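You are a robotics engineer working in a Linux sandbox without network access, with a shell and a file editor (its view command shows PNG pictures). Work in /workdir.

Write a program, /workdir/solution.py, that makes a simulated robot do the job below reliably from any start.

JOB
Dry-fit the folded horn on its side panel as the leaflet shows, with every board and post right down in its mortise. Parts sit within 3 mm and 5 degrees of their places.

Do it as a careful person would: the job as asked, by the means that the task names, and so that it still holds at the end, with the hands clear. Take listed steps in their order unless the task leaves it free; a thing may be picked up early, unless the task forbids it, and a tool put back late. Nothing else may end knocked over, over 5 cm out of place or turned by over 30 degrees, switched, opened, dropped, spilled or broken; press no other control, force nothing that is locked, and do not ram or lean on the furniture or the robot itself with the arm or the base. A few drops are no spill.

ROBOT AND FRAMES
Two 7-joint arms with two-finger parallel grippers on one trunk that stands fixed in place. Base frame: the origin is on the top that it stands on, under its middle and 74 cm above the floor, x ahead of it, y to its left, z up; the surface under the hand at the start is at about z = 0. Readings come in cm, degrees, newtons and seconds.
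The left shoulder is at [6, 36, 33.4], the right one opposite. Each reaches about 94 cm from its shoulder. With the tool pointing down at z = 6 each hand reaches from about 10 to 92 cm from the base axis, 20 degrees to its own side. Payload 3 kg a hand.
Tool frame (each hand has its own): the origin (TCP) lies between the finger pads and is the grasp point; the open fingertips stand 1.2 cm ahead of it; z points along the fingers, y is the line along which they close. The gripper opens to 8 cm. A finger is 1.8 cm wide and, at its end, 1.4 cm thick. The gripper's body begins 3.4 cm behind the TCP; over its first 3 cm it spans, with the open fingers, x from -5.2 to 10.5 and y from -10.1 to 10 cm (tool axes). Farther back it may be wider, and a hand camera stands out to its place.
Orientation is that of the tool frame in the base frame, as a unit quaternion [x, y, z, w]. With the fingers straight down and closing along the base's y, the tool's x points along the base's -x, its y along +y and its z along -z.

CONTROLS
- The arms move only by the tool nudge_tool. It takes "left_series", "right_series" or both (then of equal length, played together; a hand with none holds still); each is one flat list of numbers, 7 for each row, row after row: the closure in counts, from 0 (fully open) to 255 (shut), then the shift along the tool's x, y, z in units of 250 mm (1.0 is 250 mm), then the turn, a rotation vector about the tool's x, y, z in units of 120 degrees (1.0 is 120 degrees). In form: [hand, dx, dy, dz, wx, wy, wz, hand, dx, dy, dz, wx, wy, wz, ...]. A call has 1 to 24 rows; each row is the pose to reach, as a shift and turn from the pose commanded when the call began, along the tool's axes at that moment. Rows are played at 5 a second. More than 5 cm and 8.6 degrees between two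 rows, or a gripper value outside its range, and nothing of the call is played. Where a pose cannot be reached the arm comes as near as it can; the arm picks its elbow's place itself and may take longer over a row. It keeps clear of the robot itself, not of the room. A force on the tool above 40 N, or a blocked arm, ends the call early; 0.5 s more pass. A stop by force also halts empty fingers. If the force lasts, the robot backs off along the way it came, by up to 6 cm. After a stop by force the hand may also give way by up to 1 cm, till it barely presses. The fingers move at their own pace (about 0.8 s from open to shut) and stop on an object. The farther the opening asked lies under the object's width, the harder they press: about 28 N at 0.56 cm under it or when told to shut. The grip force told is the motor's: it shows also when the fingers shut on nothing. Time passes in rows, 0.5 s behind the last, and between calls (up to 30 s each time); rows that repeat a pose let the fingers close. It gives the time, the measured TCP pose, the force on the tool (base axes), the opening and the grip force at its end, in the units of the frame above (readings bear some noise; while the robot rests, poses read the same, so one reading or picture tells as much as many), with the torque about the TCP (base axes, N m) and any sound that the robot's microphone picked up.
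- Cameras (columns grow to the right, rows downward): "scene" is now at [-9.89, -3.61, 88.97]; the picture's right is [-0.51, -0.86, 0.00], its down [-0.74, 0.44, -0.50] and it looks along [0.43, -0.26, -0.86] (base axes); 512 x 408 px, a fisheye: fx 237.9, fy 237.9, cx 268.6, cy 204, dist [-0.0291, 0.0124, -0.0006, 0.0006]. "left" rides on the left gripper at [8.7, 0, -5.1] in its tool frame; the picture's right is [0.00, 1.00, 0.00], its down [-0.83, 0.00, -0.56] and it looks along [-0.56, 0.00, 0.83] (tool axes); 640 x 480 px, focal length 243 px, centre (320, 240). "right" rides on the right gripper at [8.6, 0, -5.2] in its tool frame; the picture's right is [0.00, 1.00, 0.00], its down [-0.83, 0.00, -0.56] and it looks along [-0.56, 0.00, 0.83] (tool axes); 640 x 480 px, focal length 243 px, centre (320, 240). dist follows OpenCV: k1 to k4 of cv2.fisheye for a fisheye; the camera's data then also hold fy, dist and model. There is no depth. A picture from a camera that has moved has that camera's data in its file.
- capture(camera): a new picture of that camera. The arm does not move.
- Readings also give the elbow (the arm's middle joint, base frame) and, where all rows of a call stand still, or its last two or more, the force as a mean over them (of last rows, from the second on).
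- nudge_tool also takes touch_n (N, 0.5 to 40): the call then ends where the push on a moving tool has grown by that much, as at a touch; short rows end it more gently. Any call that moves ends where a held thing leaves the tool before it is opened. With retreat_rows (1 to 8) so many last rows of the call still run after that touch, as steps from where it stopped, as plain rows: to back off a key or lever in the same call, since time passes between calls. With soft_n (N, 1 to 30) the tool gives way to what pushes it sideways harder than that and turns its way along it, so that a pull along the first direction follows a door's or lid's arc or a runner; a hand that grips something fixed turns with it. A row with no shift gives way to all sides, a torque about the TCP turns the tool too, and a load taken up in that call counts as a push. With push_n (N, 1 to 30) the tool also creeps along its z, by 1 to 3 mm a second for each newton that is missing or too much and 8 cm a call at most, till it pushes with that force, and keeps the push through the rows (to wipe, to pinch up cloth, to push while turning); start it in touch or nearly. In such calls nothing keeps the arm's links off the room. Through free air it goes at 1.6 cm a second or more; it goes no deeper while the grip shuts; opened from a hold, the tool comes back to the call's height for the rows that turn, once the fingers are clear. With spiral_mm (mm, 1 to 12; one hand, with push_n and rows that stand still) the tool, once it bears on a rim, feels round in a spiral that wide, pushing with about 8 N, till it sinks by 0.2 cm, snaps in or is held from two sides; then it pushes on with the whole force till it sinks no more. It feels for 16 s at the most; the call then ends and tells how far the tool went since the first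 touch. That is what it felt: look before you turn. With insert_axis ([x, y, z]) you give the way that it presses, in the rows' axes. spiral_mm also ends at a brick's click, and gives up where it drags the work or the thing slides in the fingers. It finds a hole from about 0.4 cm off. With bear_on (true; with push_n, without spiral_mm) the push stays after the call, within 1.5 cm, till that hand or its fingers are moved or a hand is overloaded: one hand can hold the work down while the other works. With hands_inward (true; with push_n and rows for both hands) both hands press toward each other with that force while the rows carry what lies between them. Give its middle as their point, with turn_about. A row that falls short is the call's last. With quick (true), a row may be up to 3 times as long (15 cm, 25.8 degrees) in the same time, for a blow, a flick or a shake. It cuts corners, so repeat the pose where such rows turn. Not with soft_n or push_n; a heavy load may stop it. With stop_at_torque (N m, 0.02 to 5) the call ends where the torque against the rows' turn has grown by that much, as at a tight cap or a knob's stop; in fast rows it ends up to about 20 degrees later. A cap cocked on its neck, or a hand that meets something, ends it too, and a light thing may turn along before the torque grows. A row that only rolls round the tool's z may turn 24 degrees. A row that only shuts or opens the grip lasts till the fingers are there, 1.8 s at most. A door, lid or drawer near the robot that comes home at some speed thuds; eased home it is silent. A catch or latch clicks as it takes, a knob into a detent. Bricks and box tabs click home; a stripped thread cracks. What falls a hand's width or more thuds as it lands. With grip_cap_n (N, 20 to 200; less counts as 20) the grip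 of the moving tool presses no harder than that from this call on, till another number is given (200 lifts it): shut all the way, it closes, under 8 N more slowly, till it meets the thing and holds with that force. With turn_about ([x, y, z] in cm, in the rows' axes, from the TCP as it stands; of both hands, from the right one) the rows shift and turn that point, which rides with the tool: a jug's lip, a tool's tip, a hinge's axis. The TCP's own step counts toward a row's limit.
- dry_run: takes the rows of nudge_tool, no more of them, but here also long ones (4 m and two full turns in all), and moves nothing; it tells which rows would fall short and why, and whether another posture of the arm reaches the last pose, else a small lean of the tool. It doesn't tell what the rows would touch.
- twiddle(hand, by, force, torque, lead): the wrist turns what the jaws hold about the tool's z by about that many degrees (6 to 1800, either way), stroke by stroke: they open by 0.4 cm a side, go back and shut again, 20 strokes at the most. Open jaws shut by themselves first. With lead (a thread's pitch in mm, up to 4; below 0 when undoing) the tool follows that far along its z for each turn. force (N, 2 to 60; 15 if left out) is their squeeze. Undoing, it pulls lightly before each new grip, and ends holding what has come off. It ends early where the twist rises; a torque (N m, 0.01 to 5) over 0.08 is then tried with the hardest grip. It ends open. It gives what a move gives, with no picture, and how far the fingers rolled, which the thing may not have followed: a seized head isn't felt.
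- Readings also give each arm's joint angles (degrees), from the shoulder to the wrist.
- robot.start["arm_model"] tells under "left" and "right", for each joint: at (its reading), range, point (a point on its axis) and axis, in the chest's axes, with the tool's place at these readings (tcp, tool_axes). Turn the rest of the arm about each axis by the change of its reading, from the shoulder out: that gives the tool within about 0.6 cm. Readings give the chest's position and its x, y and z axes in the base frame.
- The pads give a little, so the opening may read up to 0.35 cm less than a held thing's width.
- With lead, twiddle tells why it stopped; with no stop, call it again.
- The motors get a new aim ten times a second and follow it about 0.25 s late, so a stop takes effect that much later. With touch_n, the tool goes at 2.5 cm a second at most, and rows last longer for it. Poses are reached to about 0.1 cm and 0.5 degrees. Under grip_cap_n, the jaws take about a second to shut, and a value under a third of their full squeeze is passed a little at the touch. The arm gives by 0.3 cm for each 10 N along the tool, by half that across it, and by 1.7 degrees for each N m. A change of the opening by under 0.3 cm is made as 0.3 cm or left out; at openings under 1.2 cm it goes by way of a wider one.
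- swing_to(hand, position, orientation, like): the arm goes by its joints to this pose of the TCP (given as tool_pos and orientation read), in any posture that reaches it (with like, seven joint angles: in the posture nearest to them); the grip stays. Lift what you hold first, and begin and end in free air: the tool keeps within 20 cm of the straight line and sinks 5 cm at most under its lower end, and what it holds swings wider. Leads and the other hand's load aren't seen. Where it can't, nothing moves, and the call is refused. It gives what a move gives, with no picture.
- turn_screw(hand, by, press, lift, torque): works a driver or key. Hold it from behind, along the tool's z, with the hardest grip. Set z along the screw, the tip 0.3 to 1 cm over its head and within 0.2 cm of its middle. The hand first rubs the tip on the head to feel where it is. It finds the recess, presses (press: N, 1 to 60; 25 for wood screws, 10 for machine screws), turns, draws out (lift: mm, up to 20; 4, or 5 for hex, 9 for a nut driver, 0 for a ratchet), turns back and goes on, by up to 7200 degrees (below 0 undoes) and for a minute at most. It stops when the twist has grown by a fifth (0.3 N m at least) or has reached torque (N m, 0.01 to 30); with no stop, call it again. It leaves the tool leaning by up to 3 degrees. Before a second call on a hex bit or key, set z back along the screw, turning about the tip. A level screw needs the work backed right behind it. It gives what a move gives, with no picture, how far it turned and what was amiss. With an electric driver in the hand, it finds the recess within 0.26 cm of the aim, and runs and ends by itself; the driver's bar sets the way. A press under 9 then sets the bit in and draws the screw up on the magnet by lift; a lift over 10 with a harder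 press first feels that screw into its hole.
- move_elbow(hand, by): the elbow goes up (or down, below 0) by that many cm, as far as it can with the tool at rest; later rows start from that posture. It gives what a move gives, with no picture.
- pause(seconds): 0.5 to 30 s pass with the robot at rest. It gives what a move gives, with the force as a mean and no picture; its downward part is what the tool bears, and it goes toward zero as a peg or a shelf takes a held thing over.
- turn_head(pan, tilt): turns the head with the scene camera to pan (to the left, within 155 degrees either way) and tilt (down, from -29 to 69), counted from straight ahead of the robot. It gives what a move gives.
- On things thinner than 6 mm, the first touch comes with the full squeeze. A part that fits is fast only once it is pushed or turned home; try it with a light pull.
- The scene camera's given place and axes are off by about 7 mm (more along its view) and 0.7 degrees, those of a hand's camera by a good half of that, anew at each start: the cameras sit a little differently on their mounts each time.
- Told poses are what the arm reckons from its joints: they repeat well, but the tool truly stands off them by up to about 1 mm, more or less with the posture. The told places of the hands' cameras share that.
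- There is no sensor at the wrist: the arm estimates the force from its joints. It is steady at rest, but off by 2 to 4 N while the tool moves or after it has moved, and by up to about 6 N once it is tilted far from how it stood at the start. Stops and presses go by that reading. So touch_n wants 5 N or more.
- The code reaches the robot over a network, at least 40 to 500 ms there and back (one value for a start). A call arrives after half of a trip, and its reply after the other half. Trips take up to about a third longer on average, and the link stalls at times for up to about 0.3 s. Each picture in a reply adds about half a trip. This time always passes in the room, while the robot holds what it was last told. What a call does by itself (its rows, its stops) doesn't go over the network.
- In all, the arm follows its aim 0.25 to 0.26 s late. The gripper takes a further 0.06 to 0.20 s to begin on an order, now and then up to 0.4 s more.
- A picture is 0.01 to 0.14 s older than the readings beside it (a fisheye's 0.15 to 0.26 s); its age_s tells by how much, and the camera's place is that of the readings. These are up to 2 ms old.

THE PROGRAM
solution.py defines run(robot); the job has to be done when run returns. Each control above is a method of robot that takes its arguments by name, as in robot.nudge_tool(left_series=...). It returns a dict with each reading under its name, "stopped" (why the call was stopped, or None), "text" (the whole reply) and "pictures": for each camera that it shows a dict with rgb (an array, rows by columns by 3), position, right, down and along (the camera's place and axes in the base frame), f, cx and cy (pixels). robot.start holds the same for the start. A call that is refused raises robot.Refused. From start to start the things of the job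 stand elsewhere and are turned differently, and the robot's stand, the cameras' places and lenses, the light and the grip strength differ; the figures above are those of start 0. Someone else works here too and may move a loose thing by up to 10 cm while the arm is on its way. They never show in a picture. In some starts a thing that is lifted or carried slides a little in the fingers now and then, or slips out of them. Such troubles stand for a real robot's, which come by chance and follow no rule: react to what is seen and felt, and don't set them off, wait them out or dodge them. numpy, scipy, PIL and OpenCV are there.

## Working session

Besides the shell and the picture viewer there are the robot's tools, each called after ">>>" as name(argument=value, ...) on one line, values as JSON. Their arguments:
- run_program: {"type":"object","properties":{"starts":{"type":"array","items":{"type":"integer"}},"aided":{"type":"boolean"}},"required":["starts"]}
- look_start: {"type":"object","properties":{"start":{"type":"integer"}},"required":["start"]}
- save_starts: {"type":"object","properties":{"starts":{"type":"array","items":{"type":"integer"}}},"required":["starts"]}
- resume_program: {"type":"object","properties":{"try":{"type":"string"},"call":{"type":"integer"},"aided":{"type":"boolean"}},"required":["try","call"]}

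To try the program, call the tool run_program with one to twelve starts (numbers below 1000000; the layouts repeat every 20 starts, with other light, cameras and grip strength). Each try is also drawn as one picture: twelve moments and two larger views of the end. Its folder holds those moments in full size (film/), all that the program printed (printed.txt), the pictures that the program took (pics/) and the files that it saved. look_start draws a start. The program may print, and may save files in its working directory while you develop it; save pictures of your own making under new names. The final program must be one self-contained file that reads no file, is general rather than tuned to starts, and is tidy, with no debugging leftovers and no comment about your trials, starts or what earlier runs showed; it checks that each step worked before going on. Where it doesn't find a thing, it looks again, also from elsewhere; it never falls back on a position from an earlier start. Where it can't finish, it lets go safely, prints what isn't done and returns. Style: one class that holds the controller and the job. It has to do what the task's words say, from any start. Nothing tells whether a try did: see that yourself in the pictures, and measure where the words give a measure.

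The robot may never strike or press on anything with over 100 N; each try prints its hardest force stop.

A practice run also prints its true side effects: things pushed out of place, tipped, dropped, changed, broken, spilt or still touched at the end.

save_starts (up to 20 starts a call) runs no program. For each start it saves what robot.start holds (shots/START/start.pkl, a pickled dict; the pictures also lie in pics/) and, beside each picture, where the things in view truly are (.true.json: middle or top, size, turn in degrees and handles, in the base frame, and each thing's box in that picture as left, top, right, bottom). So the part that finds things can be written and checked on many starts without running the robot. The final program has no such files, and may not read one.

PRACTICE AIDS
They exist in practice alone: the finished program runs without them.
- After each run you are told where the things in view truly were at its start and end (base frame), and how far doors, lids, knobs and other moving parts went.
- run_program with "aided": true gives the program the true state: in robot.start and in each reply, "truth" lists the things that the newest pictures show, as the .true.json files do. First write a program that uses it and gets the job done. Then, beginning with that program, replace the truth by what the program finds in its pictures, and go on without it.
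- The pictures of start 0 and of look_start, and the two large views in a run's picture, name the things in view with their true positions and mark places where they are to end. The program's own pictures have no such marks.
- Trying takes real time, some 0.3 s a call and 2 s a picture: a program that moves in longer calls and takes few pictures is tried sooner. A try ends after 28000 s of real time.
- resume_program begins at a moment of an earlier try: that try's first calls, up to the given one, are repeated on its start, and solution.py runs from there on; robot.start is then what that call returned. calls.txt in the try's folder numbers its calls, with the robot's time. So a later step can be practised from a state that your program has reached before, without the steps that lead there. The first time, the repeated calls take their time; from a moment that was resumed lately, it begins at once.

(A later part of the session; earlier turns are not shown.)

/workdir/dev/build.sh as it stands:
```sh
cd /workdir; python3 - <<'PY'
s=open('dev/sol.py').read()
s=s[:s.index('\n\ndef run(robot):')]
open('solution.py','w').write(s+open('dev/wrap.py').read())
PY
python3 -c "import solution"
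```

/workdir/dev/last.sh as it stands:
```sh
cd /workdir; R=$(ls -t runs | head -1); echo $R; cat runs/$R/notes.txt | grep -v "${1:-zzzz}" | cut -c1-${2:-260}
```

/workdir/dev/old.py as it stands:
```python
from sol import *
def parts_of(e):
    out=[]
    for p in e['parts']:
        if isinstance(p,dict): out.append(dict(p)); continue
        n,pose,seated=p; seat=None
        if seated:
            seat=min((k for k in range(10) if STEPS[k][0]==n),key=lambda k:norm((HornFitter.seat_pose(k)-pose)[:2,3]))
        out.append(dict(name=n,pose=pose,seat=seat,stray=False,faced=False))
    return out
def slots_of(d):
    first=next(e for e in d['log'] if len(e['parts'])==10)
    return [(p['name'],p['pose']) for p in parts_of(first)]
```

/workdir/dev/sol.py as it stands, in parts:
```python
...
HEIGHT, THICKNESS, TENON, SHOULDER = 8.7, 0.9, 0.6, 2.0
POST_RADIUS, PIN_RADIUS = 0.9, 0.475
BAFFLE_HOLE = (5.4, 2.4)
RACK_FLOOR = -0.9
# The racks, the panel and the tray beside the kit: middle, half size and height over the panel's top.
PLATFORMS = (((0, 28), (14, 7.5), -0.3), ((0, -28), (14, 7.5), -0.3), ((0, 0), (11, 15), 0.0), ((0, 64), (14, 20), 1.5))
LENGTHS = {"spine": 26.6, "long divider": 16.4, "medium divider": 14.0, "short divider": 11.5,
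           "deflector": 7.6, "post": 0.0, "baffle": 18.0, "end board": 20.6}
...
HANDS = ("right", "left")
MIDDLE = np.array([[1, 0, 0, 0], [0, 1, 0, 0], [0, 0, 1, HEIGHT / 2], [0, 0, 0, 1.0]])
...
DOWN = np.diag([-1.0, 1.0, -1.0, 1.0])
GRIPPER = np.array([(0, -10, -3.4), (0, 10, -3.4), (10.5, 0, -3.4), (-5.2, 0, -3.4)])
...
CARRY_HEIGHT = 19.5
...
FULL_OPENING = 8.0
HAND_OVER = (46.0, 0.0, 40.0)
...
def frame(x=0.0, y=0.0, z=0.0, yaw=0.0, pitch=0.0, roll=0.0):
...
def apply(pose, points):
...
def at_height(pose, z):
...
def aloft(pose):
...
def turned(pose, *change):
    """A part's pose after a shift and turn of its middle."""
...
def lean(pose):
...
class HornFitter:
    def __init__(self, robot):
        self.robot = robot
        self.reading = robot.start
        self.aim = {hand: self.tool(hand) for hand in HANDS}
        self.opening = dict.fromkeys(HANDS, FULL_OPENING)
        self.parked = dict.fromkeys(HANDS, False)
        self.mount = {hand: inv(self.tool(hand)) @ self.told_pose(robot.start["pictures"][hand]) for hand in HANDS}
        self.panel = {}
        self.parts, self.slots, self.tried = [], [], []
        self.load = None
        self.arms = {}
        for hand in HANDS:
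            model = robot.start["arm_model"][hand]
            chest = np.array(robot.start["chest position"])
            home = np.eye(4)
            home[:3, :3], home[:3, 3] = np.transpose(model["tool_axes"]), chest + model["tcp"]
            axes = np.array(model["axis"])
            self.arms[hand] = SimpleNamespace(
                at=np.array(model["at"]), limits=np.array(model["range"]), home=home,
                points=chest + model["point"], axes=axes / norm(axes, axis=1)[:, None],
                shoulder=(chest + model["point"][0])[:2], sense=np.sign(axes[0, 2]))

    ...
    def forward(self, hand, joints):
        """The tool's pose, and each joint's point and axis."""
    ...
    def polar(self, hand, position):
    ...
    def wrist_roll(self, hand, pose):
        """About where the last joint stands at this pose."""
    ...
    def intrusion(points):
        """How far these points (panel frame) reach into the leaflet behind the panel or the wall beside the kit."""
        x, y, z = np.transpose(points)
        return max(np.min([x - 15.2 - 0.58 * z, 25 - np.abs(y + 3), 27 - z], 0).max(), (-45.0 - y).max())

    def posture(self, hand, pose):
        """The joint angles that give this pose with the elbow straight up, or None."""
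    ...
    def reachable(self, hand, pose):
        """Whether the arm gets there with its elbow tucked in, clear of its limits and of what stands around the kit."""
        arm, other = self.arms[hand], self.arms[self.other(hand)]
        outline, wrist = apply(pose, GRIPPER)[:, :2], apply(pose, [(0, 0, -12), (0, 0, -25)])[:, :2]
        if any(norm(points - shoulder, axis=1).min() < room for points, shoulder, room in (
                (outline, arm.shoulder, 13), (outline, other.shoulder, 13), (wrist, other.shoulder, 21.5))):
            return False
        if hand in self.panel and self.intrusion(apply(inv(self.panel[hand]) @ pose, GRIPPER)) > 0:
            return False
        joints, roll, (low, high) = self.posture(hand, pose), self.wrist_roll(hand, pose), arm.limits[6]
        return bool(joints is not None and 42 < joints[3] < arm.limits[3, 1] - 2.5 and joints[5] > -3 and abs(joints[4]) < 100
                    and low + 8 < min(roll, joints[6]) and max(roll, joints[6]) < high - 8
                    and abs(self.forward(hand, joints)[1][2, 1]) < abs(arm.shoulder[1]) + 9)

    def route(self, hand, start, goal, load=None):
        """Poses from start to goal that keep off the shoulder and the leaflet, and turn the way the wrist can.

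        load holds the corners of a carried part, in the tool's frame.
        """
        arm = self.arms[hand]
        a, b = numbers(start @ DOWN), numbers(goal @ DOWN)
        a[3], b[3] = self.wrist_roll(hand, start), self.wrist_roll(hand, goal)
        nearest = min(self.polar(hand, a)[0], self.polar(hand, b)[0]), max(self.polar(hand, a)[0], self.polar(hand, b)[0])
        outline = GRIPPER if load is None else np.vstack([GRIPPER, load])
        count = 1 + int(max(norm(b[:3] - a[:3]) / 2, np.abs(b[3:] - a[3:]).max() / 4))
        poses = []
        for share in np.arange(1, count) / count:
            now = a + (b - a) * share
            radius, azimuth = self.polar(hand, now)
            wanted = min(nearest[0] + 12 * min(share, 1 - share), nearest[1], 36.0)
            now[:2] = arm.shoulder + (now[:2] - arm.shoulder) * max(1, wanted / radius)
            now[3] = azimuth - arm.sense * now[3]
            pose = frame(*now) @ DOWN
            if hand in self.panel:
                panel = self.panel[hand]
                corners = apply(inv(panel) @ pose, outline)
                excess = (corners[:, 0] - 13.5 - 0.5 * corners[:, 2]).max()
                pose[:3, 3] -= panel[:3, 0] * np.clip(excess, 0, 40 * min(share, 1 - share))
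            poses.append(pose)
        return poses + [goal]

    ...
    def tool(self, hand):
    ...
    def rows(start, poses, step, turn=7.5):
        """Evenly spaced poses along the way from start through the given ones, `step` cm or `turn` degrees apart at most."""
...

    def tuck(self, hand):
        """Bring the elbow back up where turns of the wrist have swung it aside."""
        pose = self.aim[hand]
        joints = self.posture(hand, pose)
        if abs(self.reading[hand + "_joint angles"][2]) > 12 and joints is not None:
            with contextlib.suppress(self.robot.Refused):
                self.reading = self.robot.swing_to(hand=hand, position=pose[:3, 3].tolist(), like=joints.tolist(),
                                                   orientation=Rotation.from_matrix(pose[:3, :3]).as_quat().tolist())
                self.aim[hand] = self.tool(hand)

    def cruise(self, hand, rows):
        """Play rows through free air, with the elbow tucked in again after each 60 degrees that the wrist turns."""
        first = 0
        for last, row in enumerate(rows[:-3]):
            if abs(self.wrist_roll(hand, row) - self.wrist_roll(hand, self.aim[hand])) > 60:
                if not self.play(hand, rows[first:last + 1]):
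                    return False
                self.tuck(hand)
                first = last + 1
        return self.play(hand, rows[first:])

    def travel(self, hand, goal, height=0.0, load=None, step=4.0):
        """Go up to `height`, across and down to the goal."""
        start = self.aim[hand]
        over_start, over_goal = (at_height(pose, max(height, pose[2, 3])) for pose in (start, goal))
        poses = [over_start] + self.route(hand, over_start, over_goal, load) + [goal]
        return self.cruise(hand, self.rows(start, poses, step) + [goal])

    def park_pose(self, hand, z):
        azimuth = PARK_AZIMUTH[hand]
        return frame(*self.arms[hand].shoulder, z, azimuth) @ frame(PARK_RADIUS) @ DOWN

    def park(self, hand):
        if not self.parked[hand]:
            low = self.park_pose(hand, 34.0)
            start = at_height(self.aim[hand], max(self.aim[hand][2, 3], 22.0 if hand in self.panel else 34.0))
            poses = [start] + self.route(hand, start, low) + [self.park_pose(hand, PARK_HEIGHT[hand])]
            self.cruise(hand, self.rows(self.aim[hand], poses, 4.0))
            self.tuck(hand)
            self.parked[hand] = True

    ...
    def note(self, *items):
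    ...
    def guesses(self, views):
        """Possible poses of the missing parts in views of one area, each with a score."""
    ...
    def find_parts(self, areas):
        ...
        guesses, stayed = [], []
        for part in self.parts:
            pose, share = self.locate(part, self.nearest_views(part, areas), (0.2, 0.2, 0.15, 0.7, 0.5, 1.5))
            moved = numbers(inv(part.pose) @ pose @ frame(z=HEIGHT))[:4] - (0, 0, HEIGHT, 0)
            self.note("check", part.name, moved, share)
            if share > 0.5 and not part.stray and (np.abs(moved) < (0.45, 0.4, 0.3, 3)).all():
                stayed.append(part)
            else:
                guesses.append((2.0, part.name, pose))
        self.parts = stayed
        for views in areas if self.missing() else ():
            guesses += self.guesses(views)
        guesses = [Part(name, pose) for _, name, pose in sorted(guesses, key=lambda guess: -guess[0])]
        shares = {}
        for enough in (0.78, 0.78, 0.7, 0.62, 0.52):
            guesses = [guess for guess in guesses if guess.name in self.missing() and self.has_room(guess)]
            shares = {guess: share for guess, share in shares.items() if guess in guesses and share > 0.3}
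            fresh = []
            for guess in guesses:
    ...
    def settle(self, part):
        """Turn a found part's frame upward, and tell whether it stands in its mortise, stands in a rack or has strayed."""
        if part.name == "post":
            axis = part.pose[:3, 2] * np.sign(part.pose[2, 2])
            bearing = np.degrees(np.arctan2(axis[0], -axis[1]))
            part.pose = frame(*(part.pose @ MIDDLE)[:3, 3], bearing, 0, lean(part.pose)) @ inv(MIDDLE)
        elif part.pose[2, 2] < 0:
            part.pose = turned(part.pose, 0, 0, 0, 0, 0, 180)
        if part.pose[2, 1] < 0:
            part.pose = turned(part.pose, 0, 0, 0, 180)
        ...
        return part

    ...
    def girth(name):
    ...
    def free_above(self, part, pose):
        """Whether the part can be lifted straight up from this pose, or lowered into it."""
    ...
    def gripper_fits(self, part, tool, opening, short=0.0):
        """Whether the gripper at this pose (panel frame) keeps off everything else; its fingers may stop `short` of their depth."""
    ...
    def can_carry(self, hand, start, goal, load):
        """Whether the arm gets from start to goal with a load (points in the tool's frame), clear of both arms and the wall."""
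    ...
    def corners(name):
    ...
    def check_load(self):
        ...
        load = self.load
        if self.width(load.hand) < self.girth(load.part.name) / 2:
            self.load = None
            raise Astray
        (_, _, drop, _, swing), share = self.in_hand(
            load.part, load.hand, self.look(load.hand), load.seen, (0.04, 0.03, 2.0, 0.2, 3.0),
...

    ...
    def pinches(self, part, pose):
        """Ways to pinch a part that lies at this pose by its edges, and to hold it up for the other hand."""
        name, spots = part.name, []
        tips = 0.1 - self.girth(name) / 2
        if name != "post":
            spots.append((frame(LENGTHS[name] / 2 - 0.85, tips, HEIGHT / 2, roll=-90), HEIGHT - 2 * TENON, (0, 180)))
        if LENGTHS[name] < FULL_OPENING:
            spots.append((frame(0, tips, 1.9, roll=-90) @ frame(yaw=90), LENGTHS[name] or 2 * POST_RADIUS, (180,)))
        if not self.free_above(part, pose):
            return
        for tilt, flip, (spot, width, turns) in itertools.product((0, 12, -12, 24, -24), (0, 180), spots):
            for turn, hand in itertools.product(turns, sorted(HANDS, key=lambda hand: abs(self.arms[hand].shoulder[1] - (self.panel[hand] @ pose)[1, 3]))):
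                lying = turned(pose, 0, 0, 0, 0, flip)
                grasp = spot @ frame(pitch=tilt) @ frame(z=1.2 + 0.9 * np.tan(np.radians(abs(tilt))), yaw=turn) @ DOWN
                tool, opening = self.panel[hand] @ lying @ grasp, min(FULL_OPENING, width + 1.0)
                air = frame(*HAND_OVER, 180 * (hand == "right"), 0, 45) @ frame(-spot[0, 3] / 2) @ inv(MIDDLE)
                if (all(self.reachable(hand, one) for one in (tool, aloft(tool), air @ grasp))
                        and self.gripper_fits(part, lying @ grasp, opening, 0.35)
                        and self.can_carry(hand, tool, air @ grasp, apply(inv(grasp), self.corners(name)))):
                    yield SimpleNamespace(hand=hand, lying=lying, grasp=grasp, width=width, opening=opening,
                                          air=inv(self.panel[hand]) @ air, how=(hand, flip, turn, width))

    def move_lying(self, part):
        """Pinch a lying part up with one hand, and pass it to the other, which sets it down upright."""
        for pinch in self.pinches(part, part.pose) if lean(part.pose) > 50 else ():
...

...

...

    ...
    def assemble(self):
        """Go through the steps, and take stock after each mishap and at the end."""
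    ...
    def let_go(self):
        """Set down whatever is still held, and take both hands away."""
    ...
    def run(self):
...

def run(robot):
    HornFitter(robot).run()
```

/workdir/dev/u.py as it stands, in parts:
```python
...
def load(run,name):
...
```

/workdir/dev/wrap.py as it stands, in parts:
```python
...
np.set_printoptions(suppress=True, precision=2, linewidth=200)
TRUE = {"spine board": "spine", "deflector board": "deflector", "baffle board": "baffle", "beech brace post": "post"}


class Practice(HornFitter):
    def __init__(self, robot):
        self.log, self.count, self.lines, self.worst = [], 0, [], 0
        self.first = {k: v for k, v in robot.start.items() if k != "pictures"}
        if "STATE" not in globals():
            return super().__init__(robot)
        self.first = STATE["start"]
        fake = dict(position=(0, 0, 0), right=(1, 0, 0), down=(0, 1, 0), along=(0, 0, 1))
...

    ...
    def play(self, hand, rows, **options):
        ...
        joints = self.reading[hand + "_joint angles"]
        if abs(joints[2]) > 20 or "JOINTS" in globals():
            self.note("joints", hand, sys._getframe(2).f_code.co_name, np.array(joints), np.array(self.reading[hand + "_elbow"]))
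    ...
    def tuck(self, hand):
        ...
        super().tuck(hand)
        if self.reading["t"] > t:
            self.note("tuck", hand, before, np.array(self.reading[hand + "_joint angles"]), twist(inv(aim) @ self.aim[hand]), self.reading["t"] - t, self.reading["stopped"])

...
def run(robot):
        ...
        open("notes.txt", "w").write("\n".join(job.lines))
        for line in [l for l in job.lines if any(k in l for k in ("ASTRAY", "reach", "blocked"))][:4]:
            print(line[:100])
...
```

```bash
cd /workdir/dev; python3 - <<'PY'
s=open('sol.py').read()
s=s.replace('''        return max(np.min([x - 15.2 - 0.58 * z, 25 - np.abs(y + 3), 27 - z], 0).max(), (-45.0 - y).max())''','''        return max(np.min([x - 15.2 - 0.58 * z, 25 - np.abs(y + 3), 27 - z], 0).max(), (WALL - y).max())''')
s=s.replace('''RACK_FLOOR = -0.9
''','''RACK_FLOOR = -0.9
WALL, ELBOW_ROOM = -45.0, 10.5
''')
old=s[s.index("        if hand in self.panel and self.intrusion(apply(inv(self.panel[hand]) @ pose, GRIPPER)) > 0:"):s.index("    def route(self")]
new='''        to_panel = inv(self.panel[hand])
        if self.intrusion(apply(to_panel @ pose, GRIPPER)) > 0:
            return False
        joints, roll, (low, high) = self.posture(hand, pose), self.wrist_roll(hand, pose), arm.limits[6]
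        return bool(joints is not None and 42 < joints[3] < arm.limits[3, 1] - 2.5 and joints[5] > -3 and abs(joints[4]) < 100
                    and low + 8 < min(roll, joints[6]) and max(roll, joints[6]) < high - 8
                    and apply(to_panel, self.forward(hand, joints)[1][2])[1] > WALL + ELBOW_ROOM)

'''
s=s.replace(old,new)
old=s[s.index("    def travel(self"):s.index("    def park_pose")]
new='''    def travel(self, hand, goal, height=0.0, load=None, step=4.0):
        """Go up to `height`, across and down to the goal."""
        self.tuck(hand)
        start = self.aim[hand]
        over_start, over_goal = (at_height(pose, max(height, pose[2, 3])) for pose in (start, goal))
        poses = [over_start] + self.route(hand, over_start, over_goal, load) + [goal]
        arrived = self.cruise(hand, self.rows(start, poses, step) + [goal])
        self.tuck(hand)
        return arrived

'''
s=s.replace(old,new)
old=s[s.index("    def tuck(self"):s.index("    def cruise")]
new='''    def tuck(self, hand):
        """Bring the elbow back up where it has drifted aside, if the hand is in free air."""
        pose = self.aim[hand]
        free = pose[2, 3] > CARRY_HEIGHT - 2 and not (self.load and self.load.hand != hand)
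        joints = self.posture(hand, pose) if free and abs(self.reading[hand + "_joint angles"][2]) > 15 else None
        if joints is not None:
            with contextlib.suppress(self.robot.Refused):
                self.reading = self.robot.swing_to(hand=hand, position=pose[:3, 3].tolist(), like=joints.tolist(),
                                                   orientation=Rotation.from_matrix(pose[:3, :3]).as_quat().tolist())
                self.aim[hand] = self.tool(hand)

'''
s=s.replace(old,new)
s=s.replace('''        if not self.parked[hand]:
            low = self.park_pose(hand, 34.0)
''','''        if not self.parked[hand]:
            self.tuck(hand)
            low = self.park_pose(hand, 34.0)
''')
open('sol.py','w').write(s)
s=open('wrap.py').read()
s=s.replace('''if abs(joints[2]) > 20 or "JOINTS" in globals():''','''if (hand in self.panel and apply(inv(self.panel[hand]), self.reading[hand + "_elbow"])[1] < -34.5) or "JOINTS" in globals():''')
s=s.replace('''        if self.reading["t"] > t:
            self.note("tuck"''','''        if self.reading["t"] > t and (abs(before[2]) > 40 or abs(self.reading[hand + "_joint angles"][2]) > 15 or self.reading["stopped"]):
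            self.note("tuck"''')
open('wrap.py','w').write(s)
PY
python3 t_plan.py 12 | cut -c1-200
```

```text
(29, -22) spi:R0,0 lon:L0,0 med:R0,0s-0.5t15d1.9 sho:R0,0s-2.5t25d1.5 def:L180,0 pos:R60,0 pos:L330,0t25d2.3 baf:R180,180s-3.5+L180,0 end:R0,0s-1 end:L0,0s-0.5 4
(29, -17) spi:R0,0 lon:R0,0 med:R0,0s-4t10d2.3 sho:L180,0s3.5 def:L0,0 pos:R60,30t10 pos:L330,0t15d2.3 baf:R180,180s-2.5t10d2.3+L180,0s-1 end:R0,0s-1t10d1.9 end:L0,0 5
(29, -7) spi:R0,0 lon:R0,0 med:L0,0s-0.5 sho:L180,0s3 def:R0,0t10d1.9 pos:R60,0 pos:L300,0 baf:L180,0s-1 end:R0,0 end:L180,0s-0.5 3
(34, -27) spi:R0,0 lon:R0,0s-0.5 med:R0,0 sho:R0,0s-0.5t15d2.3 def:R0,0 pos:R60,0 pos:L300,0 baf:R180,180+L180,0 end:L0,0 end:R0,0t10d1.9 4
(34, -22) spi:R0,0 lon:R0,0 med:R0,0s-0.5 sho:R0,0s-1.5t15d2.3 def:R0,0 pos:R60,0 pos:L300,0 baf:R180,180+L180,0 end:R0,0 end:L0,0 5
(34, -17) spi:R0,0 lon:R0,0 med:R0,0s-2 sho:L0,0s-0.5 def:L0,0 pos:R60,0 pos:L300,0 baf:R180,180s-1+L180,0 end:R0,0 end:L0,0 6
(34, -12) spi:R0,0 lon:R0,0 med:L0,0 sho:L0,0s-0.5 def:L0,0 pos:R60,0 pos:L300,0 baf:R180,180s-2.5+L180,0 end:L0,0 end:R0,0s-1.5 5
(39, -27) spi:R0,0 lon:R0,0 med:R0,0 sho:R0,0s-1 def:R0,0 pos:R60,0 pos:L300,0 baf:R180,180+L180,0 end:L0,0 end:R0,0 5
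(39, -22) spi:R0,0 lon:R0,0 med:R0,0 sho:R0,0s-2 def:R0,0 pos:R60,0 pos:L300,0 baf:R180,180+L180,0 end:L0,0 end:R0,0 6
(39, -17) spi:R0,0 lon:R0,0 med:R0,0 sho:R0,0s-3 def:R0,0 pos:R60,0 pos:L300,0 baf:R0,0 end:R0,0 end:R0,0 2
(39, -12) spi:R0,0 lon:R0,0 med:R0,0 sho:L0,0 def:L0,0 pos:L300,0 pos:R30,0 baf:R0,0 end:R0,0 end:R0,0 2
(39, -7) spi:R0,0 lon:R0,0 med:R0,0 sho:L0,0 def:L0,0 pos:R60,0 pos:L330,0 baf:L180,0s3.5 end:L0,0 end:R0,0 2
```

```bash
cd /workdir/dev; cat > xa.py <<'PY'
def go(job):
    try:
        job.assemble(); print("DONE")
    except (Unfinished, job.robot.Refused) as trouble:
        print("Stopped", trouble)
    job.let_go()
PY
python3 res.py 012_start40 78 xa.py
```

```text
call 278
```

>>> resume_program(try="012_start40", call=278, aided=true)

```text
start 40: the program ran to its end; ended at 721 s after 171 calls; force stops 0; side effects: none; picture: runs/017_start40/film.png
truly, at the start (base frame, cm): spine board middle [39.0, 11.4, 5.0], turned 0.0 degrees; long divider middle [39.0, 4.2, 5.0], turned 0.0 degrees; medium divider middle [39.0, -48.2, 5.0], turned 0.0 degrees; short divider middle [34.0, -44.6, 5.0], turned 0.0 degrees; deflector board middle [34.0, 0.6, 5.0], turned 0.0 degrees; baffle board middle [39.0, -51.8, 5.0], turned 0.0 degrees; end board middle [39.0, 7.8, 5.0], turned 0.0 degrees; end board middle [39.0, -55.4, 5.0], turned 0.0 degrees; beech brace post middle [46.0, 0.6, 5.0], turned 90.0 degrees; beech brace post middle [46.0, -44.6, 5.0], turned 90.0 degrees; leaflet middle [62.9, -22.7, 13.3], turned -89.0 degrees; mortised side panel middle [39.0, -22.0, 0.8], turned -90.0 degrees; ceramic resistor middle [47.5, 26.0, 1.5], turned -90.0 degrees; red capacitor middle [47.6, 34.0, 2.5],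 turned -90.0 degrees; ceramic resistor middle [41.8, 26.0, 1.5], turned -90.0 degrees; yellow capacitor middle [41.8, 34.0, 2.2], turned -90.0 degrees
truly, at the end (base frame, cm): spine board middle [48.9, -22.1, 5.3], turned -90.0 degrees; long divider middle [38.0, -16.1, 5.3], turned 0.0 degrees; medium divider middle [41.3, -19.9, 5.3], turned 5.0 degrees; short divider middle [35.5, -25.6, 5.3], turned 5.0 degrees; deflector board middle [45.1, -32.2, 5.3], turned 45.0 degrees; baffle board middle [29.2, -17.8, 5.3], turned -90.0 degrees; end board middle [39.0, -8.2, 5.3], turned 0.0 degrees; end board middle [39.0, -35.9, 5.3], turned 0.0 degrees; beech brace post middle [33.5, -31.0, 5.3], turned 90.0 degrees; beech brace post middle [42.5, -12.1, 5.3], turned 94.0 degrees; crossover board middle [39.0, 57.0, 2.7], turned -90.0 degrees; leaflet middle [63.8, 57.0, 13.3], turned -90.0 degrees; large copper coil middle [47.0, 79.0, 1.3], turned 90.0 degrees
DONE
```

```bash
cd /workdir/dev; ./last.sh "truth\|in hand\|carry\|check " 170 | head -50; python3 res.py 011_start2 77 xa.py
```

```text
017_start40
[501s #11] found end board [ -0.57  14.89   3.49 179.95  -1.73 -17.65] 0.9
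[501s #11] stand up end board right 0.0 0 2.23
[525s #11] STOP right stand_up stopped in row 5 (right hand): the force on the tool changed by as much as was asked; the commanded pose now lies on the row's line, as far
[564s #22] found end board [ -0.51  16.21   3.62 179.71  -1.88  -0.42] 0.83
[574s #23] inspect end board left [-0.11  0.06 -0.12 -0.09  0.    0.  ] 0.85
[583s #24] plan end board left (0, 0, (0.0), 0, 2.7)
[595s #26] STOP left insert stopped in row 9 (left hand): the force on the tool changed by as much as was asked; the commanded pose now lies on the row's line, as far alo
[595s #27] insert 0 0 [-0.02  0.06  0.22  0.05 -0.44  0.57] [-0.9, 1.9, -1.9]
[603s #28] insert -0.2 0 [-0.1   0.01  0.06  0.05  0.02  0.11] [-2.3, 4.4, 9.1]
[611s #29] inspect end board left [-0.1  -0.02  0.07  0.01  0.    0.  ] 0.93
[649s #41] inspect end board right [0.01 0.03 0.07 0.03 0.   0.  ] 0.9
[658s #42] plan end board right (180, 180, (0.0), 0, 2.7)
[664s #43] moved end board [-0.11  0.    0.    0.    1.09  0.02]
[666s #44] moved end board [ 0.01 -0.   -0.    0.   -0.05 -0.  ]
[672s #45] moved end board [ 0.11 -0.    0.    0.   -1.04 -0.02]
[672s #45] insert 0 0 [-0.04 -0.07  0.02  0.38 -0.57 -0.12] [-2.1, 1.3, 14.6]
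[681s #46] inspect end board right [-0.08 -0.02  0.06 -0.14  0.    0.  ] 0.89
call 287
```

>>> resume_program(try="011_start2", call=287, aided=true)

```text
start 2: the program ran to its end; ended at 680 s after 162 calls; force stops 0; side effects: none; picture: runs/018_start2/film.png
truly, at the start (base frame, cm): spine board middle [29.0, 16.4, 5.0], turned 0.0 degrees; long divider middle [29.0, 9.2, 5.0], turned 0.0 degrees; medium divider middle [29.0, -43.2, 5.0], turned 0.0 degrees; short divider middle [24.0, -39.6, 5.0], turned 0.0 degrees; deflector board middle [24.0, 5.6, 5.0], turned 0.0 degrees; baffle board middle [29.0, -46.8, 5.0], turned 0.0 degrees; end board middle [29.0, 12.8, 5.0], turned 0.0 degrees; end board middle [29.0, -50.4, 5.0], turned 0.0 degrees; beech brace post middle [36.0, 5.6, 5.0], turned 90.0 degrees; beech brace post middle [36.0, -39.6, 5.0], turned 90.0 degrees; leaflet middle [54.3, -14.0, 13.3], turned -90.0 degrees; ceramic resistor middle [37.5, 31.0, 1.5], turned -90.0 degrees; ceramic resistor middle [31.8, 31.0, 1.5], turned -90.0 degrees; red capacitor middle [37.6, 39.0, 2.5], turned -90.0 degrees; yellow capacitor middle [31.9, 39.0, 2.2], turned -90.0 degrees; mortised side panel middle [29.0, -17.0, 0.8], turned -90.0 degrees
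truly, at the end (base frame, cm): spine board middle [38.9, -17.0, 5.3], turned 90.0 degrees; long divider middle [27.9, -11.1, 5.3], turned 0.0 degrees; medium divider middle [31.3, -14.9, 5.3], turned 5.0 degrees; short divider middle [25.5, -20.6, 5.3], turned 5.0 degrees; deflector board middle [35.1, -27.2, 5.3], turned -135.0 degrees; baffle board middle [19.2, -12.7, 5.3], turned -90.0 degrees; end board middle [29.1, -30.9, 5.3], turned 0.0 degrees; end board middle [29.1, -3.2, 5.3], turned 180.0 degrees; beech brace post middle [23.5, -26.0, 5.3], turned 91.0 degrees; beech brace post middle [32.5, -7.1, 5.3], turned 121.0 degrees; leaflet middle [53.9, 62.0, 13.3], turned -90.0 degrees; crossover board middle [29.0, 62.0, 2.7], turned -90.0 degrees; red capacitor middle [37.6, 39.0, 2.5], turned -90.0 degrees; yellow capacitor middle [31.9, 39.0, 2.2], turned -90.0 degrees; large copper coil middle [37.0, 84.0, 1.3], turned 90.0 degrees
DONE
```

```bash
cd /workdir/dev; ./last.sh "carry\|check " 170 | head -50
```

```text
018_start2
[475s #11] found end board [  -0.14  -29.13    0.12 -179.03    0.14   90.24] 0.91
[475s #11] pinch end board ('right', 0, 0, 7.499999999999999)
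[495s #14] near [-0.05  0.05  0.03 -0.1  -0.09  0.26] 0.93
[507s #14] pinched 0.03 7.46
[522s #14] tuck right [  93.6  -37.2  -51.1  144.2    8.8   29.6 -145.9] [  38.   -22.3   -0.4  140.7   53.3   43.9 -176.5] [-0.    0.02  0.01 -0.11  0.05  0.11] 2.4 None
[526s #16] in air [ 0.01 -0.06  0.17 -0.05  0.17 -0.13] 0.8
[551s #17] in hand [-0.    0.04 -0.06  0.21 -0.16] 0.84
[551s #17] plan end board left (180, 180, (-4.0), 0, 2.7)
[557s #18]    truth [ 0.06 -0.    0.  ] 179
[557s #18] in hand [-0.    0.01  0.03 -0.08  0.36] 0.93
[559s #19]    truth [ 0.02  0.04 -0.01] 180
[559s #19] in hand [-0.    0.    0.05 -0.13  0.22] 0.88
[564s #20]    truth [ 0.01  0.02 -0.04] 180
[564s #20] in hand [-0.   -0.01  0.08 -0.19 -0.03] 0.82
[564s #20] insert 0 0 [-0.01  0.01  0.03  0.1  -0.16  0.05] [-1.5, 2.2, 6.5]
[572s #20] tuck left [  5.1   0.6  49.8 140.7   0.1  38.8  54.8] [  5.2   0.7  49.8 140.8  -0.1  38.7  55.1] [-0.09 -0.02  0.05  0.11  0.11 -0.  ] 2.2 None
[576s #20] tuck left [  3.9   6.2  49.5 134.4  17.9  58.2  42. ] [ 52.1   4.3   0.8 134.   23.1  59.7  37.9] [-0.05  0.01  0.05  0.04  0.18 -0.02] 2.2 None
[576s #21] inspect end board left [-0.09  0.05  0.09 -0.03  0.    0.  ] 0.89
[615s #33] inspect end board left [-0.05  0.    0.1  -0.02  0.    0.  ] 0.88
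[623s #34] in hand [ 0.   -0.03  0.09 -0.07  0.14] 0.76
[623s #34] plan end board left (0, 0, (0.0), 0, 2.7)
[630s #35]    truth [-0.02  0.07  0.08] 0
[630s #35] in hand [ 0.03  0.01 -0.03  0.03  0.22] 0.84
[632s #36]    truth [0.01 0.04 0.06] 0
[632s #36] in hand [-0.09  0.01 -0.01  0.08 -0.01] 0.87
[637s #37]    truth [-0.03 -0.02  0.13] 0
[637s #37] in hand [-0.1   0.01 -0.    0.06  0.05] 0.8
[637s #37] insert 0 0 [ 0.1  -0.01 -0.04 -0.    0.11 -0.11] [1.3, 1.3, 4.1]
[646s #38] inspect end board left [0.16 0.01 0.08 0.16 0.   0.  ] 0.93
```

```bash
cd /workdir/dev; python3 - <<'PY'
s=open('sol.py').read()
s=s.replace('''        self.parts, self.slots, self.tried = [], [], []
''','''        self.parts, self.slots, self.tried = [], [], []
        self.last_feet = {}
''')
s=s.replace('''                guesses.append((2.0, part.name, pose))
''','''                guesses.append((2.0, part.name, pose))
                self.last_feet[part.name] = part.pose[:2, 3]
''')
old=s[s.index('''        """Turn a found part's frame upward'''):s.index("        if part.pose[2, 1] < 0:")]
new='''        """Turn a found part's frame the right way up, and tell whether it stands in its mortise, stands in a rack or has strayed.

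        A part that has toppled points away from where its foot last was.
        """
        away = (part.pose @ MIDDLE)[:2, 3] - self.last_feet.get(part.name, 0.0)
        if (part.pose[2, 2] if lean(part.pose) < 60 else away @ part.pose[:2, 2]) < 0:
            part.pose = turned(part.pose, 0, 0, 0, 0, 0, 180)
        if part.name == "post":
            x, y, z = part.pose[:3, 2]
            bearing, angle = np.degrees([np.arctan2(x, -y), np.arctan2(np.hypot(x, y), z)])
            part.pose = frame(*(part.pose @ MIDDLE)[:3, 3], bearing, 0, angle) @ inv(MIDDLE)
'''
s=s.replace(old,new)
s=s.replace('''        if self.width(load.hand) < self.girth(load.part.name) / 2:
            self.load = None
            raise Astray
        (_,''','''        if self.width(load.hand) < self.girth(load.part.name) / 2:
            load.part.pose, self.load = inv(self.panel[load.hand]) @ self.tool(load.hand) @ load.pose, None
            raise Astray
        (_,''')
old=s[s.index("        name, spots = part.name, []"):s.index("    def move_lying")]
new='''        name, spots = part.name, []
        tips = 0.1 - self.girth(name) / 2
        for end in (1, -1) if name != "post" else ():
            spots.append((frame(end * (LENGTHS[name] / 2 - 0.85), tips, HEIGHT / 2, roll=-90), HEIGHT - 2 * TENON, (0, 180)))
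        if LENGTHS[name] < FULL_OPENING:
            spots.append((frame(0, tips, 1.9, roll=-90) @ frame(yaw=90), LENGTHS[name] or 2 * POST_RADIUS, (180,)))
        if not self.free_above(part, pose):
            return
        hands = sorted(HANDS, key=lambda hand: self.polar(hand, (self.panel[hand] @ pose)[:3, 3])[0])
        for flip, tilt, (spot, width, turns) in itertools.product((0, 180), (0, 12, -12, 24, -24), spots):
            for turn, hand in itertools.product(turns, hands):
                lying = turned(pose, 0, 0, 0, 0, flip)
                grasp = spot @ frame(pitch=tilt) @ frame(z=1.2 + 0.9 * np.tan(np.radians(abs(tilt))), yaw=turn) @ DOWN
                tool, opening = self.panel[hand] @ lying @ grasp, min(FULL_OPENING, width + 1.0)
                air = frame(*HAND_OVER, 180 * (hand == "right"), 0, 45) @ frame(-spot[0, 3] / 2) @ inv(MIDDLE)
                if (all(self.reachable(hand, one) for one in (tool, aloft(tool), air @ grasp))
                        and self.gripper_fits(part, lying @ grasp, opening, 0.35)
                        and self.can_carry(hand, tool, air @ grasp, apply(inv(grasp), self.corners(name)))):
                    yield SimpleNamespace(hand=hand, lying=lying, grasp=grasp, width=width, opening=opening,
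                                          air=inv(self.panel[hand]) @ air, how=(hand, *np.round((lying @ spot)[:2, 3] / 2), turn))

'''
s=s.replace(old,new)
open('sol.py','w').write(s)

s=open('wrap.py').read()
s=s.replace('''class Practice(HornFitter):
''','''class Slippery:
    """Opens the fingers for a moment after so many rows, as a slip would."""
    def __init__(self, robot):
        self.inner, self.left = robot, None

    def __getattr__(self, name):
        return getattr(self.inner, name)

    def nudge_tool(self, **args):
        key = next(k for k in args if k.endswith("_series"))
        rows = np.reshape(args[key], (-1, 7)).astype(float)
        if self.left is None or self.left >= len(rows):
            self.left = self.left and self.left - len(rows)
            return self.inner.nudge_tool(**args)
        k, self.left = self.left, None
        rows = np.vstack([rows, rows[-1:], rows[-1:]])[:min(24, k + 2)]
        rows[k:, 0] = self.wide
        self.inner.nudge_tool(**{key: [int(v) if i % 7 == 0 else float(v) for i, v in enumerate(rows.ravel())]})
        self.inner.pause(seconds=0.5)
        return dict(self.inner.nudge_tool(**{key: [255, 0, 0, 0, 0, 0, 0] * 4}), stopped="INJECTED DROP")


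class Practice(HornFitter):
    def bring(self, seat):
        part = self.load.part
        if DROPS and self.dice.random() < DROPS.get(part.name, DROPS.get("any", 0)) and self.drops < DROPS["most"] and not part.stray:
            self.drops += 1
            self.robot.left, self.robot.wide = int(self.dice.integers(3, 20)), round(255 * (1 - (self.girth(part.name) + 0.5) / 8))
            self.note("INJECT", part.name, self.robot.left)
        try:
            super().bring(seat)
        finally:
            if DROPS:
                self.robot.left = None

''')
s=s.replace('''        self.first = {k: v for k, v in robot.start.items() if k != "pictures"}
''','''        self.first = {k: v for k, v in robot.start.items() if k != "pictures"}
        self.dice, self.drops = np.random.default_rng(int(robot.start["pictures"]["left"]["rgb"].sum()) if DROPS else 0), 0
        robot = Slippery(robot) if DROPS else robot
''')
s=s.replace('TRUE = {','DROPS = {}\nTRUE = {',1)
s=s.replace('''("ASTRAY", "reach", "blocked"))][:4]''','''("reach", "blocked", "INJECT "))][:4]''')
open('wrap.py','w').write(s)
open('build.sh','w').write('''cd /workdir; python3 - "$1" <<'PY'
import sys
s=open('dev/sol.py').read()
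s=s[:s.index('\\n\\ndef run(robot):')]
open('solution.py','w').write(s+open('dev/wrap.py').read().replace('DROPS = {}','DROPS = '+(sys.argv[1] or '{}')))
PY
python3 -c "import solution; print('built', solution.DROPS)"
''')
PY
./build.sh '{"any":0.3,"most":3}'; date
```

```text
  File "<stdin>", line 103
    open('build.sh','w').write('''cd /workdir; python3 - "$1" <<'PY'
                               ^
SyntaxError: unterminated triple-quoted string literal (detected at line 107)
Traceback (most recent call last):
  File "<string>", line 1, in <module>
    import solution; print('built', solution.DROPS)
                                    ^^^^^^^^^^^^^^
AttributeError: module 'solution' has no attribute 'DROPS'
bash: unexpected EOF while looking for matching `''
```

```bash
cd /workdir/dev; python3 - <<'EOF1'
s=open('sol.py').read()
assert 'last_feet' not in s
s=s.replace('''        self.parts, self.slots, self.tried = [], [], []
''','''        self.parts, self.slots, self.tried = [], [], []
        self.last_feet = {}
''')
s=s.replace('''                guesses.append((2.0, part.name, pose))
''','''                guesses.append((2.0, part.name, pose))
                self.last_feet[part.name] = part.pose[:2, 3]
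''')
old=s[s.index('''        """Turn a found part's frame upward'''):s.index("        if part.pose[2, 1] < 0:")]
new='''        """Turn a found part's frame the right way up, and tell whether it stands in its mortise, stands in a rack or has strayed.

        A part that has toppled points away from where its foot last was.
        """
        away = (part.pose @ MIDDLE)[:2, 3] - self.last_feet.get(part.name, 0.0)
        if (part.pose[2, 2] if lean(part.pose) < 60 else away @ part.pose[:2, 2]) < 0:
            part.pose = turned(part.pose, 0, 0, 0, 0, 0, 180)
        if part.name == "post":
            x, y, z = part.pose[:3, 2]
            bearing, angle = np.degrees([np.arctan2(x, -y), np.arctan2(np.hypot(x, y), z)])
            part.pose = frame(*(part.pose @ MIDDLE)[:3, 3], bearing, 0, angle) @ inv(MIDDLE)
'''
s=s.replace(old,new)
s=s.replace('''        if self.width(load.hand) < self.girth(load.part.name) / 2:
            self.load = None
            raise Astray
        (_,''','''        if self.width(load.hand) < self.girth(load.part.name) / 2:
            load.part.pose, self.load = inv(self.panel[load.hand]) @ self.tool(load.hand) @ load.pose, None
            raise Astray
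        (_,''')
old=s[s.index("        name, spots = part.name, []"):s.index("    def move_lying")]
new='''        name, spots = part.name, []
        tips = 0.1 - self.girth(name) / 2
        for end in (1, -1) if name != "post" else ():
            spots.append((frame(end * (LENGTHS[name] / 2 - 0.85), tips, HEIGHT / 2, roll=-90), HEIGHT - 2 * TENON, (0, 180)))
        if LENGTHS[name] < FULL_OPENING:
            spots.append((frame(0, tips, 1.9, roll=-90) @ frame(yaw=90), LENGTHS[name] or 2 * POST_RADIUS, (180,)))
        if not self.free_above(part, pose):
            return
        hands = sorted(HANDS, key=lambda hand: self.polar(hand, (self.panel[hand] @ pose)[:3, 3])[0])
        for flip, tilt, (spot, width, turns) in itertools.product((0, 180), (0, 12, -12, 24, -24), spots):
            for turn, hand in itertools.product(turns, hands):
                lying = turned(pose, 0, 0, 0, 0, flip)
                grasp = spot @ frame(pitch=tilt) @ frame(z=1.2 + 0.9 * np.tan(np.radians(abs(tilt))), yaw=turn) @ DOWN
                tool, opening = self.panel[hand] @ lying @ grasp, min(FULL_OPENING, width + 1.0)
                air = frame(*HAND_OVER, 180 * (hand == "right"), 0, 45) @ frame(-spot[0, 3] / 2) @ inv(MIDDLE)
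                if (all(self.reachable(hand, one) for one in (tool, aloft(tool), air @ grasp))
                        and self.gripper_fits(part, lying @ grasp, opening, 0.35)
                        and self.can_carry(hand, tool, air @ grasp, apply(inv(grasp), self.corners(name)))):
                    yield SimpleNamespace(hand=hand, lying=lying, grasp=grasp, width=width, opening=opening,
                                          air=inv(self.panel[hand]) @ air, how=(hand, *np.round((lying @ spot)[:2, 3] / 2), turn))

'''
s=s.replace(old,new)
open('sol.py','w').write(s)

s=open('wrap.py').read()
s=s.replace('''class Practice(HornFitter):
''','''class Slippery:
    """Opens the fingers for a moment after so many rows, as a slip would."""
    def __init__(self, robot):
        self.inner, self.left = robot, None

    def __getattr__(self, name):
        return getattr(self.inner, name)

    def nudge_tool(self, **args):
        key = next(k for k in args if k.endswith("_series"))
        rows = np.reshape(args[key], (-1, 7)).astype(float)
        if self.left is None or self.left >= len(rows):
            self.left = self.left and self.left - len(rows)
            return self.inner.nudge_tool(**args)
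        k, self.left = self.left, None
        rows = np.vstack([rows, rows[-1:], rows[-1:]])[:min(24, k + 2)]
        rows[k:, 0] = self.wide
        self.inner.nudge_tool(**{key: [int(v) if i % 7 == 0 else float(v) for i, v in enumerate(rows.ravel())]})
        self.inner.pause(seconds=0.5)
        return dict(self.inner.nudge_tool(**{key: [255, 0, 0, 0, 0, 0, 0] * 4}), stopped="INJECTED DROP")


class Practice(HornFitter):
    def bring(self, seat):
        part = self.load.part
        if DROPS and self.dice.random() < DROPS.get(part.name, DROPS.get("any", 0)) and self.drops < DROPS["most"] and not part.stray:
            self.drops += 1
            self.robot.left, self.robot.wide = int(self.dice.integers(3, 20)), round(255 * (1 - (self.girth(part.name) + 0.5) / 8))
            self.note("INJECT", part.name, self.robot.left)
        try:
            super().bring(seat)
        finally:
            if DROPS:
                self.robot.left = None

''')
s=s.replace('''        self.first = {k: v for k, v in robot.start.items() if k != "pictures"}
''','''        self.first = {k: v for k, v in robot.start.items() if k != "pictures"}
        self.dice, self.drops = np.random.default_rng(int(robot.start["pictures"]["left"]["rgb"].sum()) if DROPS else 0), 0
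        robot = Slippery(robot) if DROPS else robot
''')
s=s.replace('TRUE = {','DROPS = {}\nTRUE = {',1)
s=s.replace('''("ASTRAY", "reach", "blocked"))][:4]''','''("reach", "blocked", "INJECT "))][:4]''')
open('wrap.py','w').write(s)
EOF1
cat > build.sh <<'EOF2'
cd /workdir; python3 - "$1" <<'PY'
import sys
s=open('dev/sol.py').read()
s=s[:s.index('\n\ndef run(robot):')]
open('solution.py','w').write(s+open('dev/wrap.py').read().replace('DROPS = {}','DROPS = '+(sys.argv[1] or '{}')))
PY
python3 -c "import solution; print('built', solution.DROPS)"
EOF2
./build.sh '{"any":0.3,"most":3}'
```

```text
built {'any': 0.3, 'most': 3}
```

>>> run_program(starts=[50,51,52,53], aided=true)

```text
start 50: the program ran to its end; ended at 1405 s after 820 calls; force stops 0; side effects: none; picture: runs/019_start50/film.png
truly, at the start (base frame, cm): spine board middle [39.0, 21.4, 5.0], turned 0.0 degrees; long divider middle [39.0, 14.2, 5.0], turned 0.0 degrees; medium divider middle [39.0, -38.2, 5.0], turned 0.0 degrees; short divider middle [34.0, -34.6, 5.0], turned 0.0 degrees; deflector board middle [34.0, 10.6, 5.0], turned 0.0 degrees; baffle board middle [39.0, -41.8, 5.0], turned 0.0 degrees; end board middle [39.0, 17.8, 5.0], turned 0.0 degrees; end board middle [39.0, -45.4, 5.0], turned 0.0 degrees; beech brace post middle [46.0, 10.6, 5.0], turned 90.0 degrees; beech brace post middle [46.0, -34.6, 5.0], turned 90.0 degrees; leaflet middle [64.0, -9.6, 13.3], turned -92.0 degrees; ceramic resistor middle [47.5, 36.0, 1.5], turned -90.0 degrees; ceramic resistor middle [41.8, 36.0, 1.5], turned -90.0 degrees; red capacitor middle [47.6, 44.0, 2.5], turned -90.0 degrees; yellow capacitor middle [41.9, 44.0, 2.2], turned -90.0 degrees; mortised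 side panel middle [39.0, -12.0, 0.8], turned -90.0 degrees
truly, at the end (base frame, cm): spine board middle [48.8, -12.1, 5.3], turned -90.0 degrees; long divider middle [37.9, -6.1, 5.3], turned 0.0 degrees; medium divider middle [41.2, -9.9, 5.3], turned 5.0 degrees; short divider middle [35.5, -15.6, 5.3], turned 5.0 degrees; deflector board middle [45.1, -22.2, 5.3], turned 45.0 degrees; baffle board middle [39.0, 21.4, 4.9], turned -180.0 degrees; end board middle [39.0, 17.8, 5.0], turned 0.0 degrees; end board middle [39.0, -45.4, 5.0], turned 0.0 degrees; beech brace post middle [42.5, -2.1, 5.3], turned 89.0 degrees; beech brace post middle [33.5, -21.0, 5.3], turned 89.0 degrees; crossover board middle [39.0, 67.0, 2.7], turned -90.0 degrees; leaflet middle [63.9, 67.0, 13.3], turned -90.0 degrees; blue capacitor middle [36.0, 44.0, 2.0], turned -90.0 degrees; yellow capacitor middle [41.9, 44.0, 2.2], turned -90.0 degrees; cartridge fuse middle [30.3, 44.0, 1.8], turned -90.0 degrees; red capacitor middle [47.6, 44.0, 2.5], turned -90.0 degrees
Stopped: no way was found to go on. Not fitted: baffle, end board, end board.
[142s #24] INJECT spine 6
[621s #104] INJECT baffle 18
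[725s #118] STOP right travel stopped in row 11 (right hand): the arm was blocked (forearm on someth
[726s #118] STOP right travel stopped in row 4 (right hand): the arm was blocked; the commanded pose

start 51: the program ran to its end; ended at 204 s after 108 calls; force stops 0; side effects: none; picture: runs/019_start51/film.png
truly, at the start (base frame, cm): spine board middle [29.0, 26.4, 5.0], turned 0.0 degrees; long divider middle [29.0, 19.2, 5.0], turned 0.0 degrees; medium divider middle [29.0, -33.2, 5.0], turned 0.0 degrees; short divider middle [24.0, -29.6, 5.0], turned 0.0 degrees; deflector board middle [24.0, 15.6, 5.0], turned 0.0 degrees; baffle board middle [29.0, -36.8, 5.0], turned 0.0 degrees; end board middle [29.0, 22.8, 5.0], turned 0.0 degrees; end board middle [29.0, -40.4, 5.0], turned 0.0 degrees; beech brace post middle [36.0, 15.6, 5.0], turned 90.0 degrees; beech brace post middle [36.0, -29.6, 5.0], turned 90.0 degrees; leaflet middle [54.4, -15.7, 13.3], turned -89.0 degrees; ceramic resistor middle [37.5, 41.0, 1.5], turned -90.0 degrees; red capacitor middle [37.6, 49.0, 2.5], turned -90.0 degrees; ceramic resistor middle [31.8, 41.0, 1.5], turned -90.0 degrees; yellow capacitor middle [31.9, 49.0, 2.2], turned -90.0 degrees; mortised side panel middle [29.0, -7.0, 0.8], turned -90.0 degrees
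truly, at the end (base frame, cm): spine board middle [38.9, -7.0, 5.3], turned 90.0 degrees; long divider middle [26.5, -1.1, 5.6], turned 0.0 degrees; medium divider middle [29.0, -33.2, 5.0], turned 0.0 degrees; short divider middle [24.0, -29.6, 5.0], turned 0.0 degrees; deflector board middle [24.0, 15.6, 5.0], turned 0.0 degrees; baffle board middle [29.0, -36.8, 5.0], turned 0.0 degrees; end board middle [29.0, 22.8, 5.0], turned 0.0 degrees; end board middle [29.0, -40.4, 5.0], turned 0.0 degrees; beech brace post middle [36.0, 15.6, 5.0], turned 90.0 degrees; beech brace post middle [36.0, -29.6, 5.0], turned 90.0 degrees; leaflet middle [54.4, -15.7, 13.3], turned -89.0 degrees; mortised side panel middle [29.0, -7.0, 0.8], turned -90.0 degrees; leaflet middle [53.9, 72.0, 13.3], turned -90.0 degrees; red capacitor middle [37.6, 49.0, 2.5], turned -90.0 degrees; yellow capacitor middle [31.9, 49.0, 2.2], turned -90.0 degrees; crossover board middle [29.0, 72.0, 2.7], turned -90.0 degrees
Stopped: the way of the long divider is blocked. Not fitted: long divider, medium divider, short divider, deflector, post, post, baffle, end board, end board.
[183s #30] INJECT long divider 19
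[202s #31] STOP right park stopped in row 9 (right hand): the arm was blocked (forearm on something

start 52: the program ran to its end; ended at 737 s after 423 calls; force stops 0; side effects: none; picture: runs/019_start52/film.png
truly, at the start (base frame, cm): spine board middle [39.0, 11.4, 5.0], turned 0.0 degrees; long divider middle [39.0, 4.2, 5.0], turned 0.0 degrees; medium divider middle [39.0, -48.2, 5.0], turned 0.0 degrees; short divider middle [34.0, -44.6, 5.0], turned 0.0 degrees; deflector board middle [34.0, 0.6, 5.0], turned 0.0 degrees; baffle board middle [39.0, -51.8, 5.0], turned 0.0 degrees; end board middle [39.0, 7.8, 5.0], turned 0.0 degrees; end board middle [39.0, -55.4, 5.0], turned 0.0 degrees; beech brace post middle [46.0, 0.6, 5.0], turned 90.0 degrees; beech brace post middle [46.0, -44.6, 5.0], turned 90.0 degrees; leaflet middle [64.9, -19.4, 13.3], turned -90.0 degrees; ceramic resistor middle [47.5, 26.0, 1.5], turned -90.0 degrees; mortised side panel middle [39.0, -22.0, 0.8], turned -90.0 degrees; ceramic resistor middle [41.8, 26.0, 1.5], turned -90.0 degrees; terminal plug middle [36.1, 26.0, 1.7], turned -90.0 degrees; red capacitor middle [47.6, 34.0, 2.5], turned -90.0 degrees
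truly, at the end (base frame, cm): spine board middle [48.8, -21.9, 5.3], turned 90.0 degrees; long divider middle [37.9, -16.0, 5.3], turned 0.0 degrees; medium divider middle [41.2, -19.9, 5.3], turned 5.0 degrees; short divider middle [35.4, -25.5, 5.3], turned 5.0 degrees; deflector board middle [45.1, -32.1, 5.3], turned 45.0 degrees; baffle board middle [39.0, -51.8, 5.0], turned 0.0 degrees; end board middle [39.0, 7.8, 5.0], turned 0.0 degrees; end board middle [39.0, -55.4, 5.0], turned 0.0 degrees; beech brace post middle [33.5, -33.8, 2.4], turned 159.0 degrees; beech brace post middle [42.4, -12.1, 5.3], turned 93.0 degrees; crossover board middle [39.0, 57.0, 2.7], turned -90.0 degrees; leaflet middle [63.8, 57.0, 13.3], turned -90.0 degrees; large copper coil middle [47.0, 79.0, 1.3], turned 90.0 degrees
Stopped: no way was found to go on. Not fitted: post, baffle, end board, end board.
[309s #48] INJECT deflector 4
[474s #78] INJECT post 17

start 53: the program ran to its end; ended at 1178 s after 642 calls; force stops 0; side effects: none; picture: runs/019_start53/film.png
truly, at the start (base frame, cm): spine board middle [34.0, 16.4, 5.0], turned 0.0 degrees; long divider middle [34.0, 9.2, 5.0], turned 0.0 degrees; medium divider middle [34.0, -43.2, 5.0], turned 0.0 degrees; short divider middle [29.0, -39.6, 5.0], turned 0.0 degrees; deflector board middle [29.0, 5.6, 5.0], turned 0.0 degrees; baffle board middle [34.0, -46.8, 5.0], turned 0.0 degrees; end board middle [34.0, 12.8, 5.0], turned 0.0 degrees; end board middle [34.0, -50.4, 5.0], turned 0.0 degrees; beech brace post middle [41.0, -39.6, 5.0], turned 90.0 degrees; leaflet middle [58.1, -19.0, 13.3], turned -91.0 degrees; red capacitor middle [42.6, 39.0, 2.5], turned -90.0 degrees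; mortised side panel middle [34.0, -17.0, 0.8], turned -90.0 degrees
truly, at the end (base frame, cm): spine board middle [43.8, -17.1, 5.3], turned 90.0 degrees; long divider middle [32.8, -11.1, 5.3], turned 0.0 degrees; medium divider middle [36.2, -14.9, 5.3], turned 5.0 degrees; short divider middle [30.4, -20.6, 5.3], turned 5.0 degrees; deflector board middle [40.1, -27.1, 5.3], turned 45.0 degrees; baffle board middle [32.6, 16.4, 4.9], turned 0.0 degrees; end board middle [34.0, 12.8, 5.0], turned 0.0 degrees; end board middle [34.0, -50.4, 5.0], turned 0.0 degrees; beech brace post middle [28.4, -26.0, 5.3], turned 89.0 degrees; beech brace post middle [37.5, -7.1, 5.3], turned 91.0 degrees; leaflet middle [58.9, 62.0, 13.3], turned -90.0 degrees; crossover board middle [34.0, 62.0, 2.7], turned -90.0 degrees; yellow capacitor middle [36.9, 39.0, 2.2], turned -90.0 degrees; red capacitor middle [42.6, 39.0, 2.5], turned -90.0 degrees; blue capacitor middle [31.0, 39.0, 2.0], turned -90.0 degrees; large copper coil middle [42.0, 84.0, 1.3], turned 90.0 degrees
Stopped: no way was found to go on. Not fitted: baffle, end board, end board.
[501s #68] INJECT baffle 9
[668s #99] INJECT baffle 5
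```

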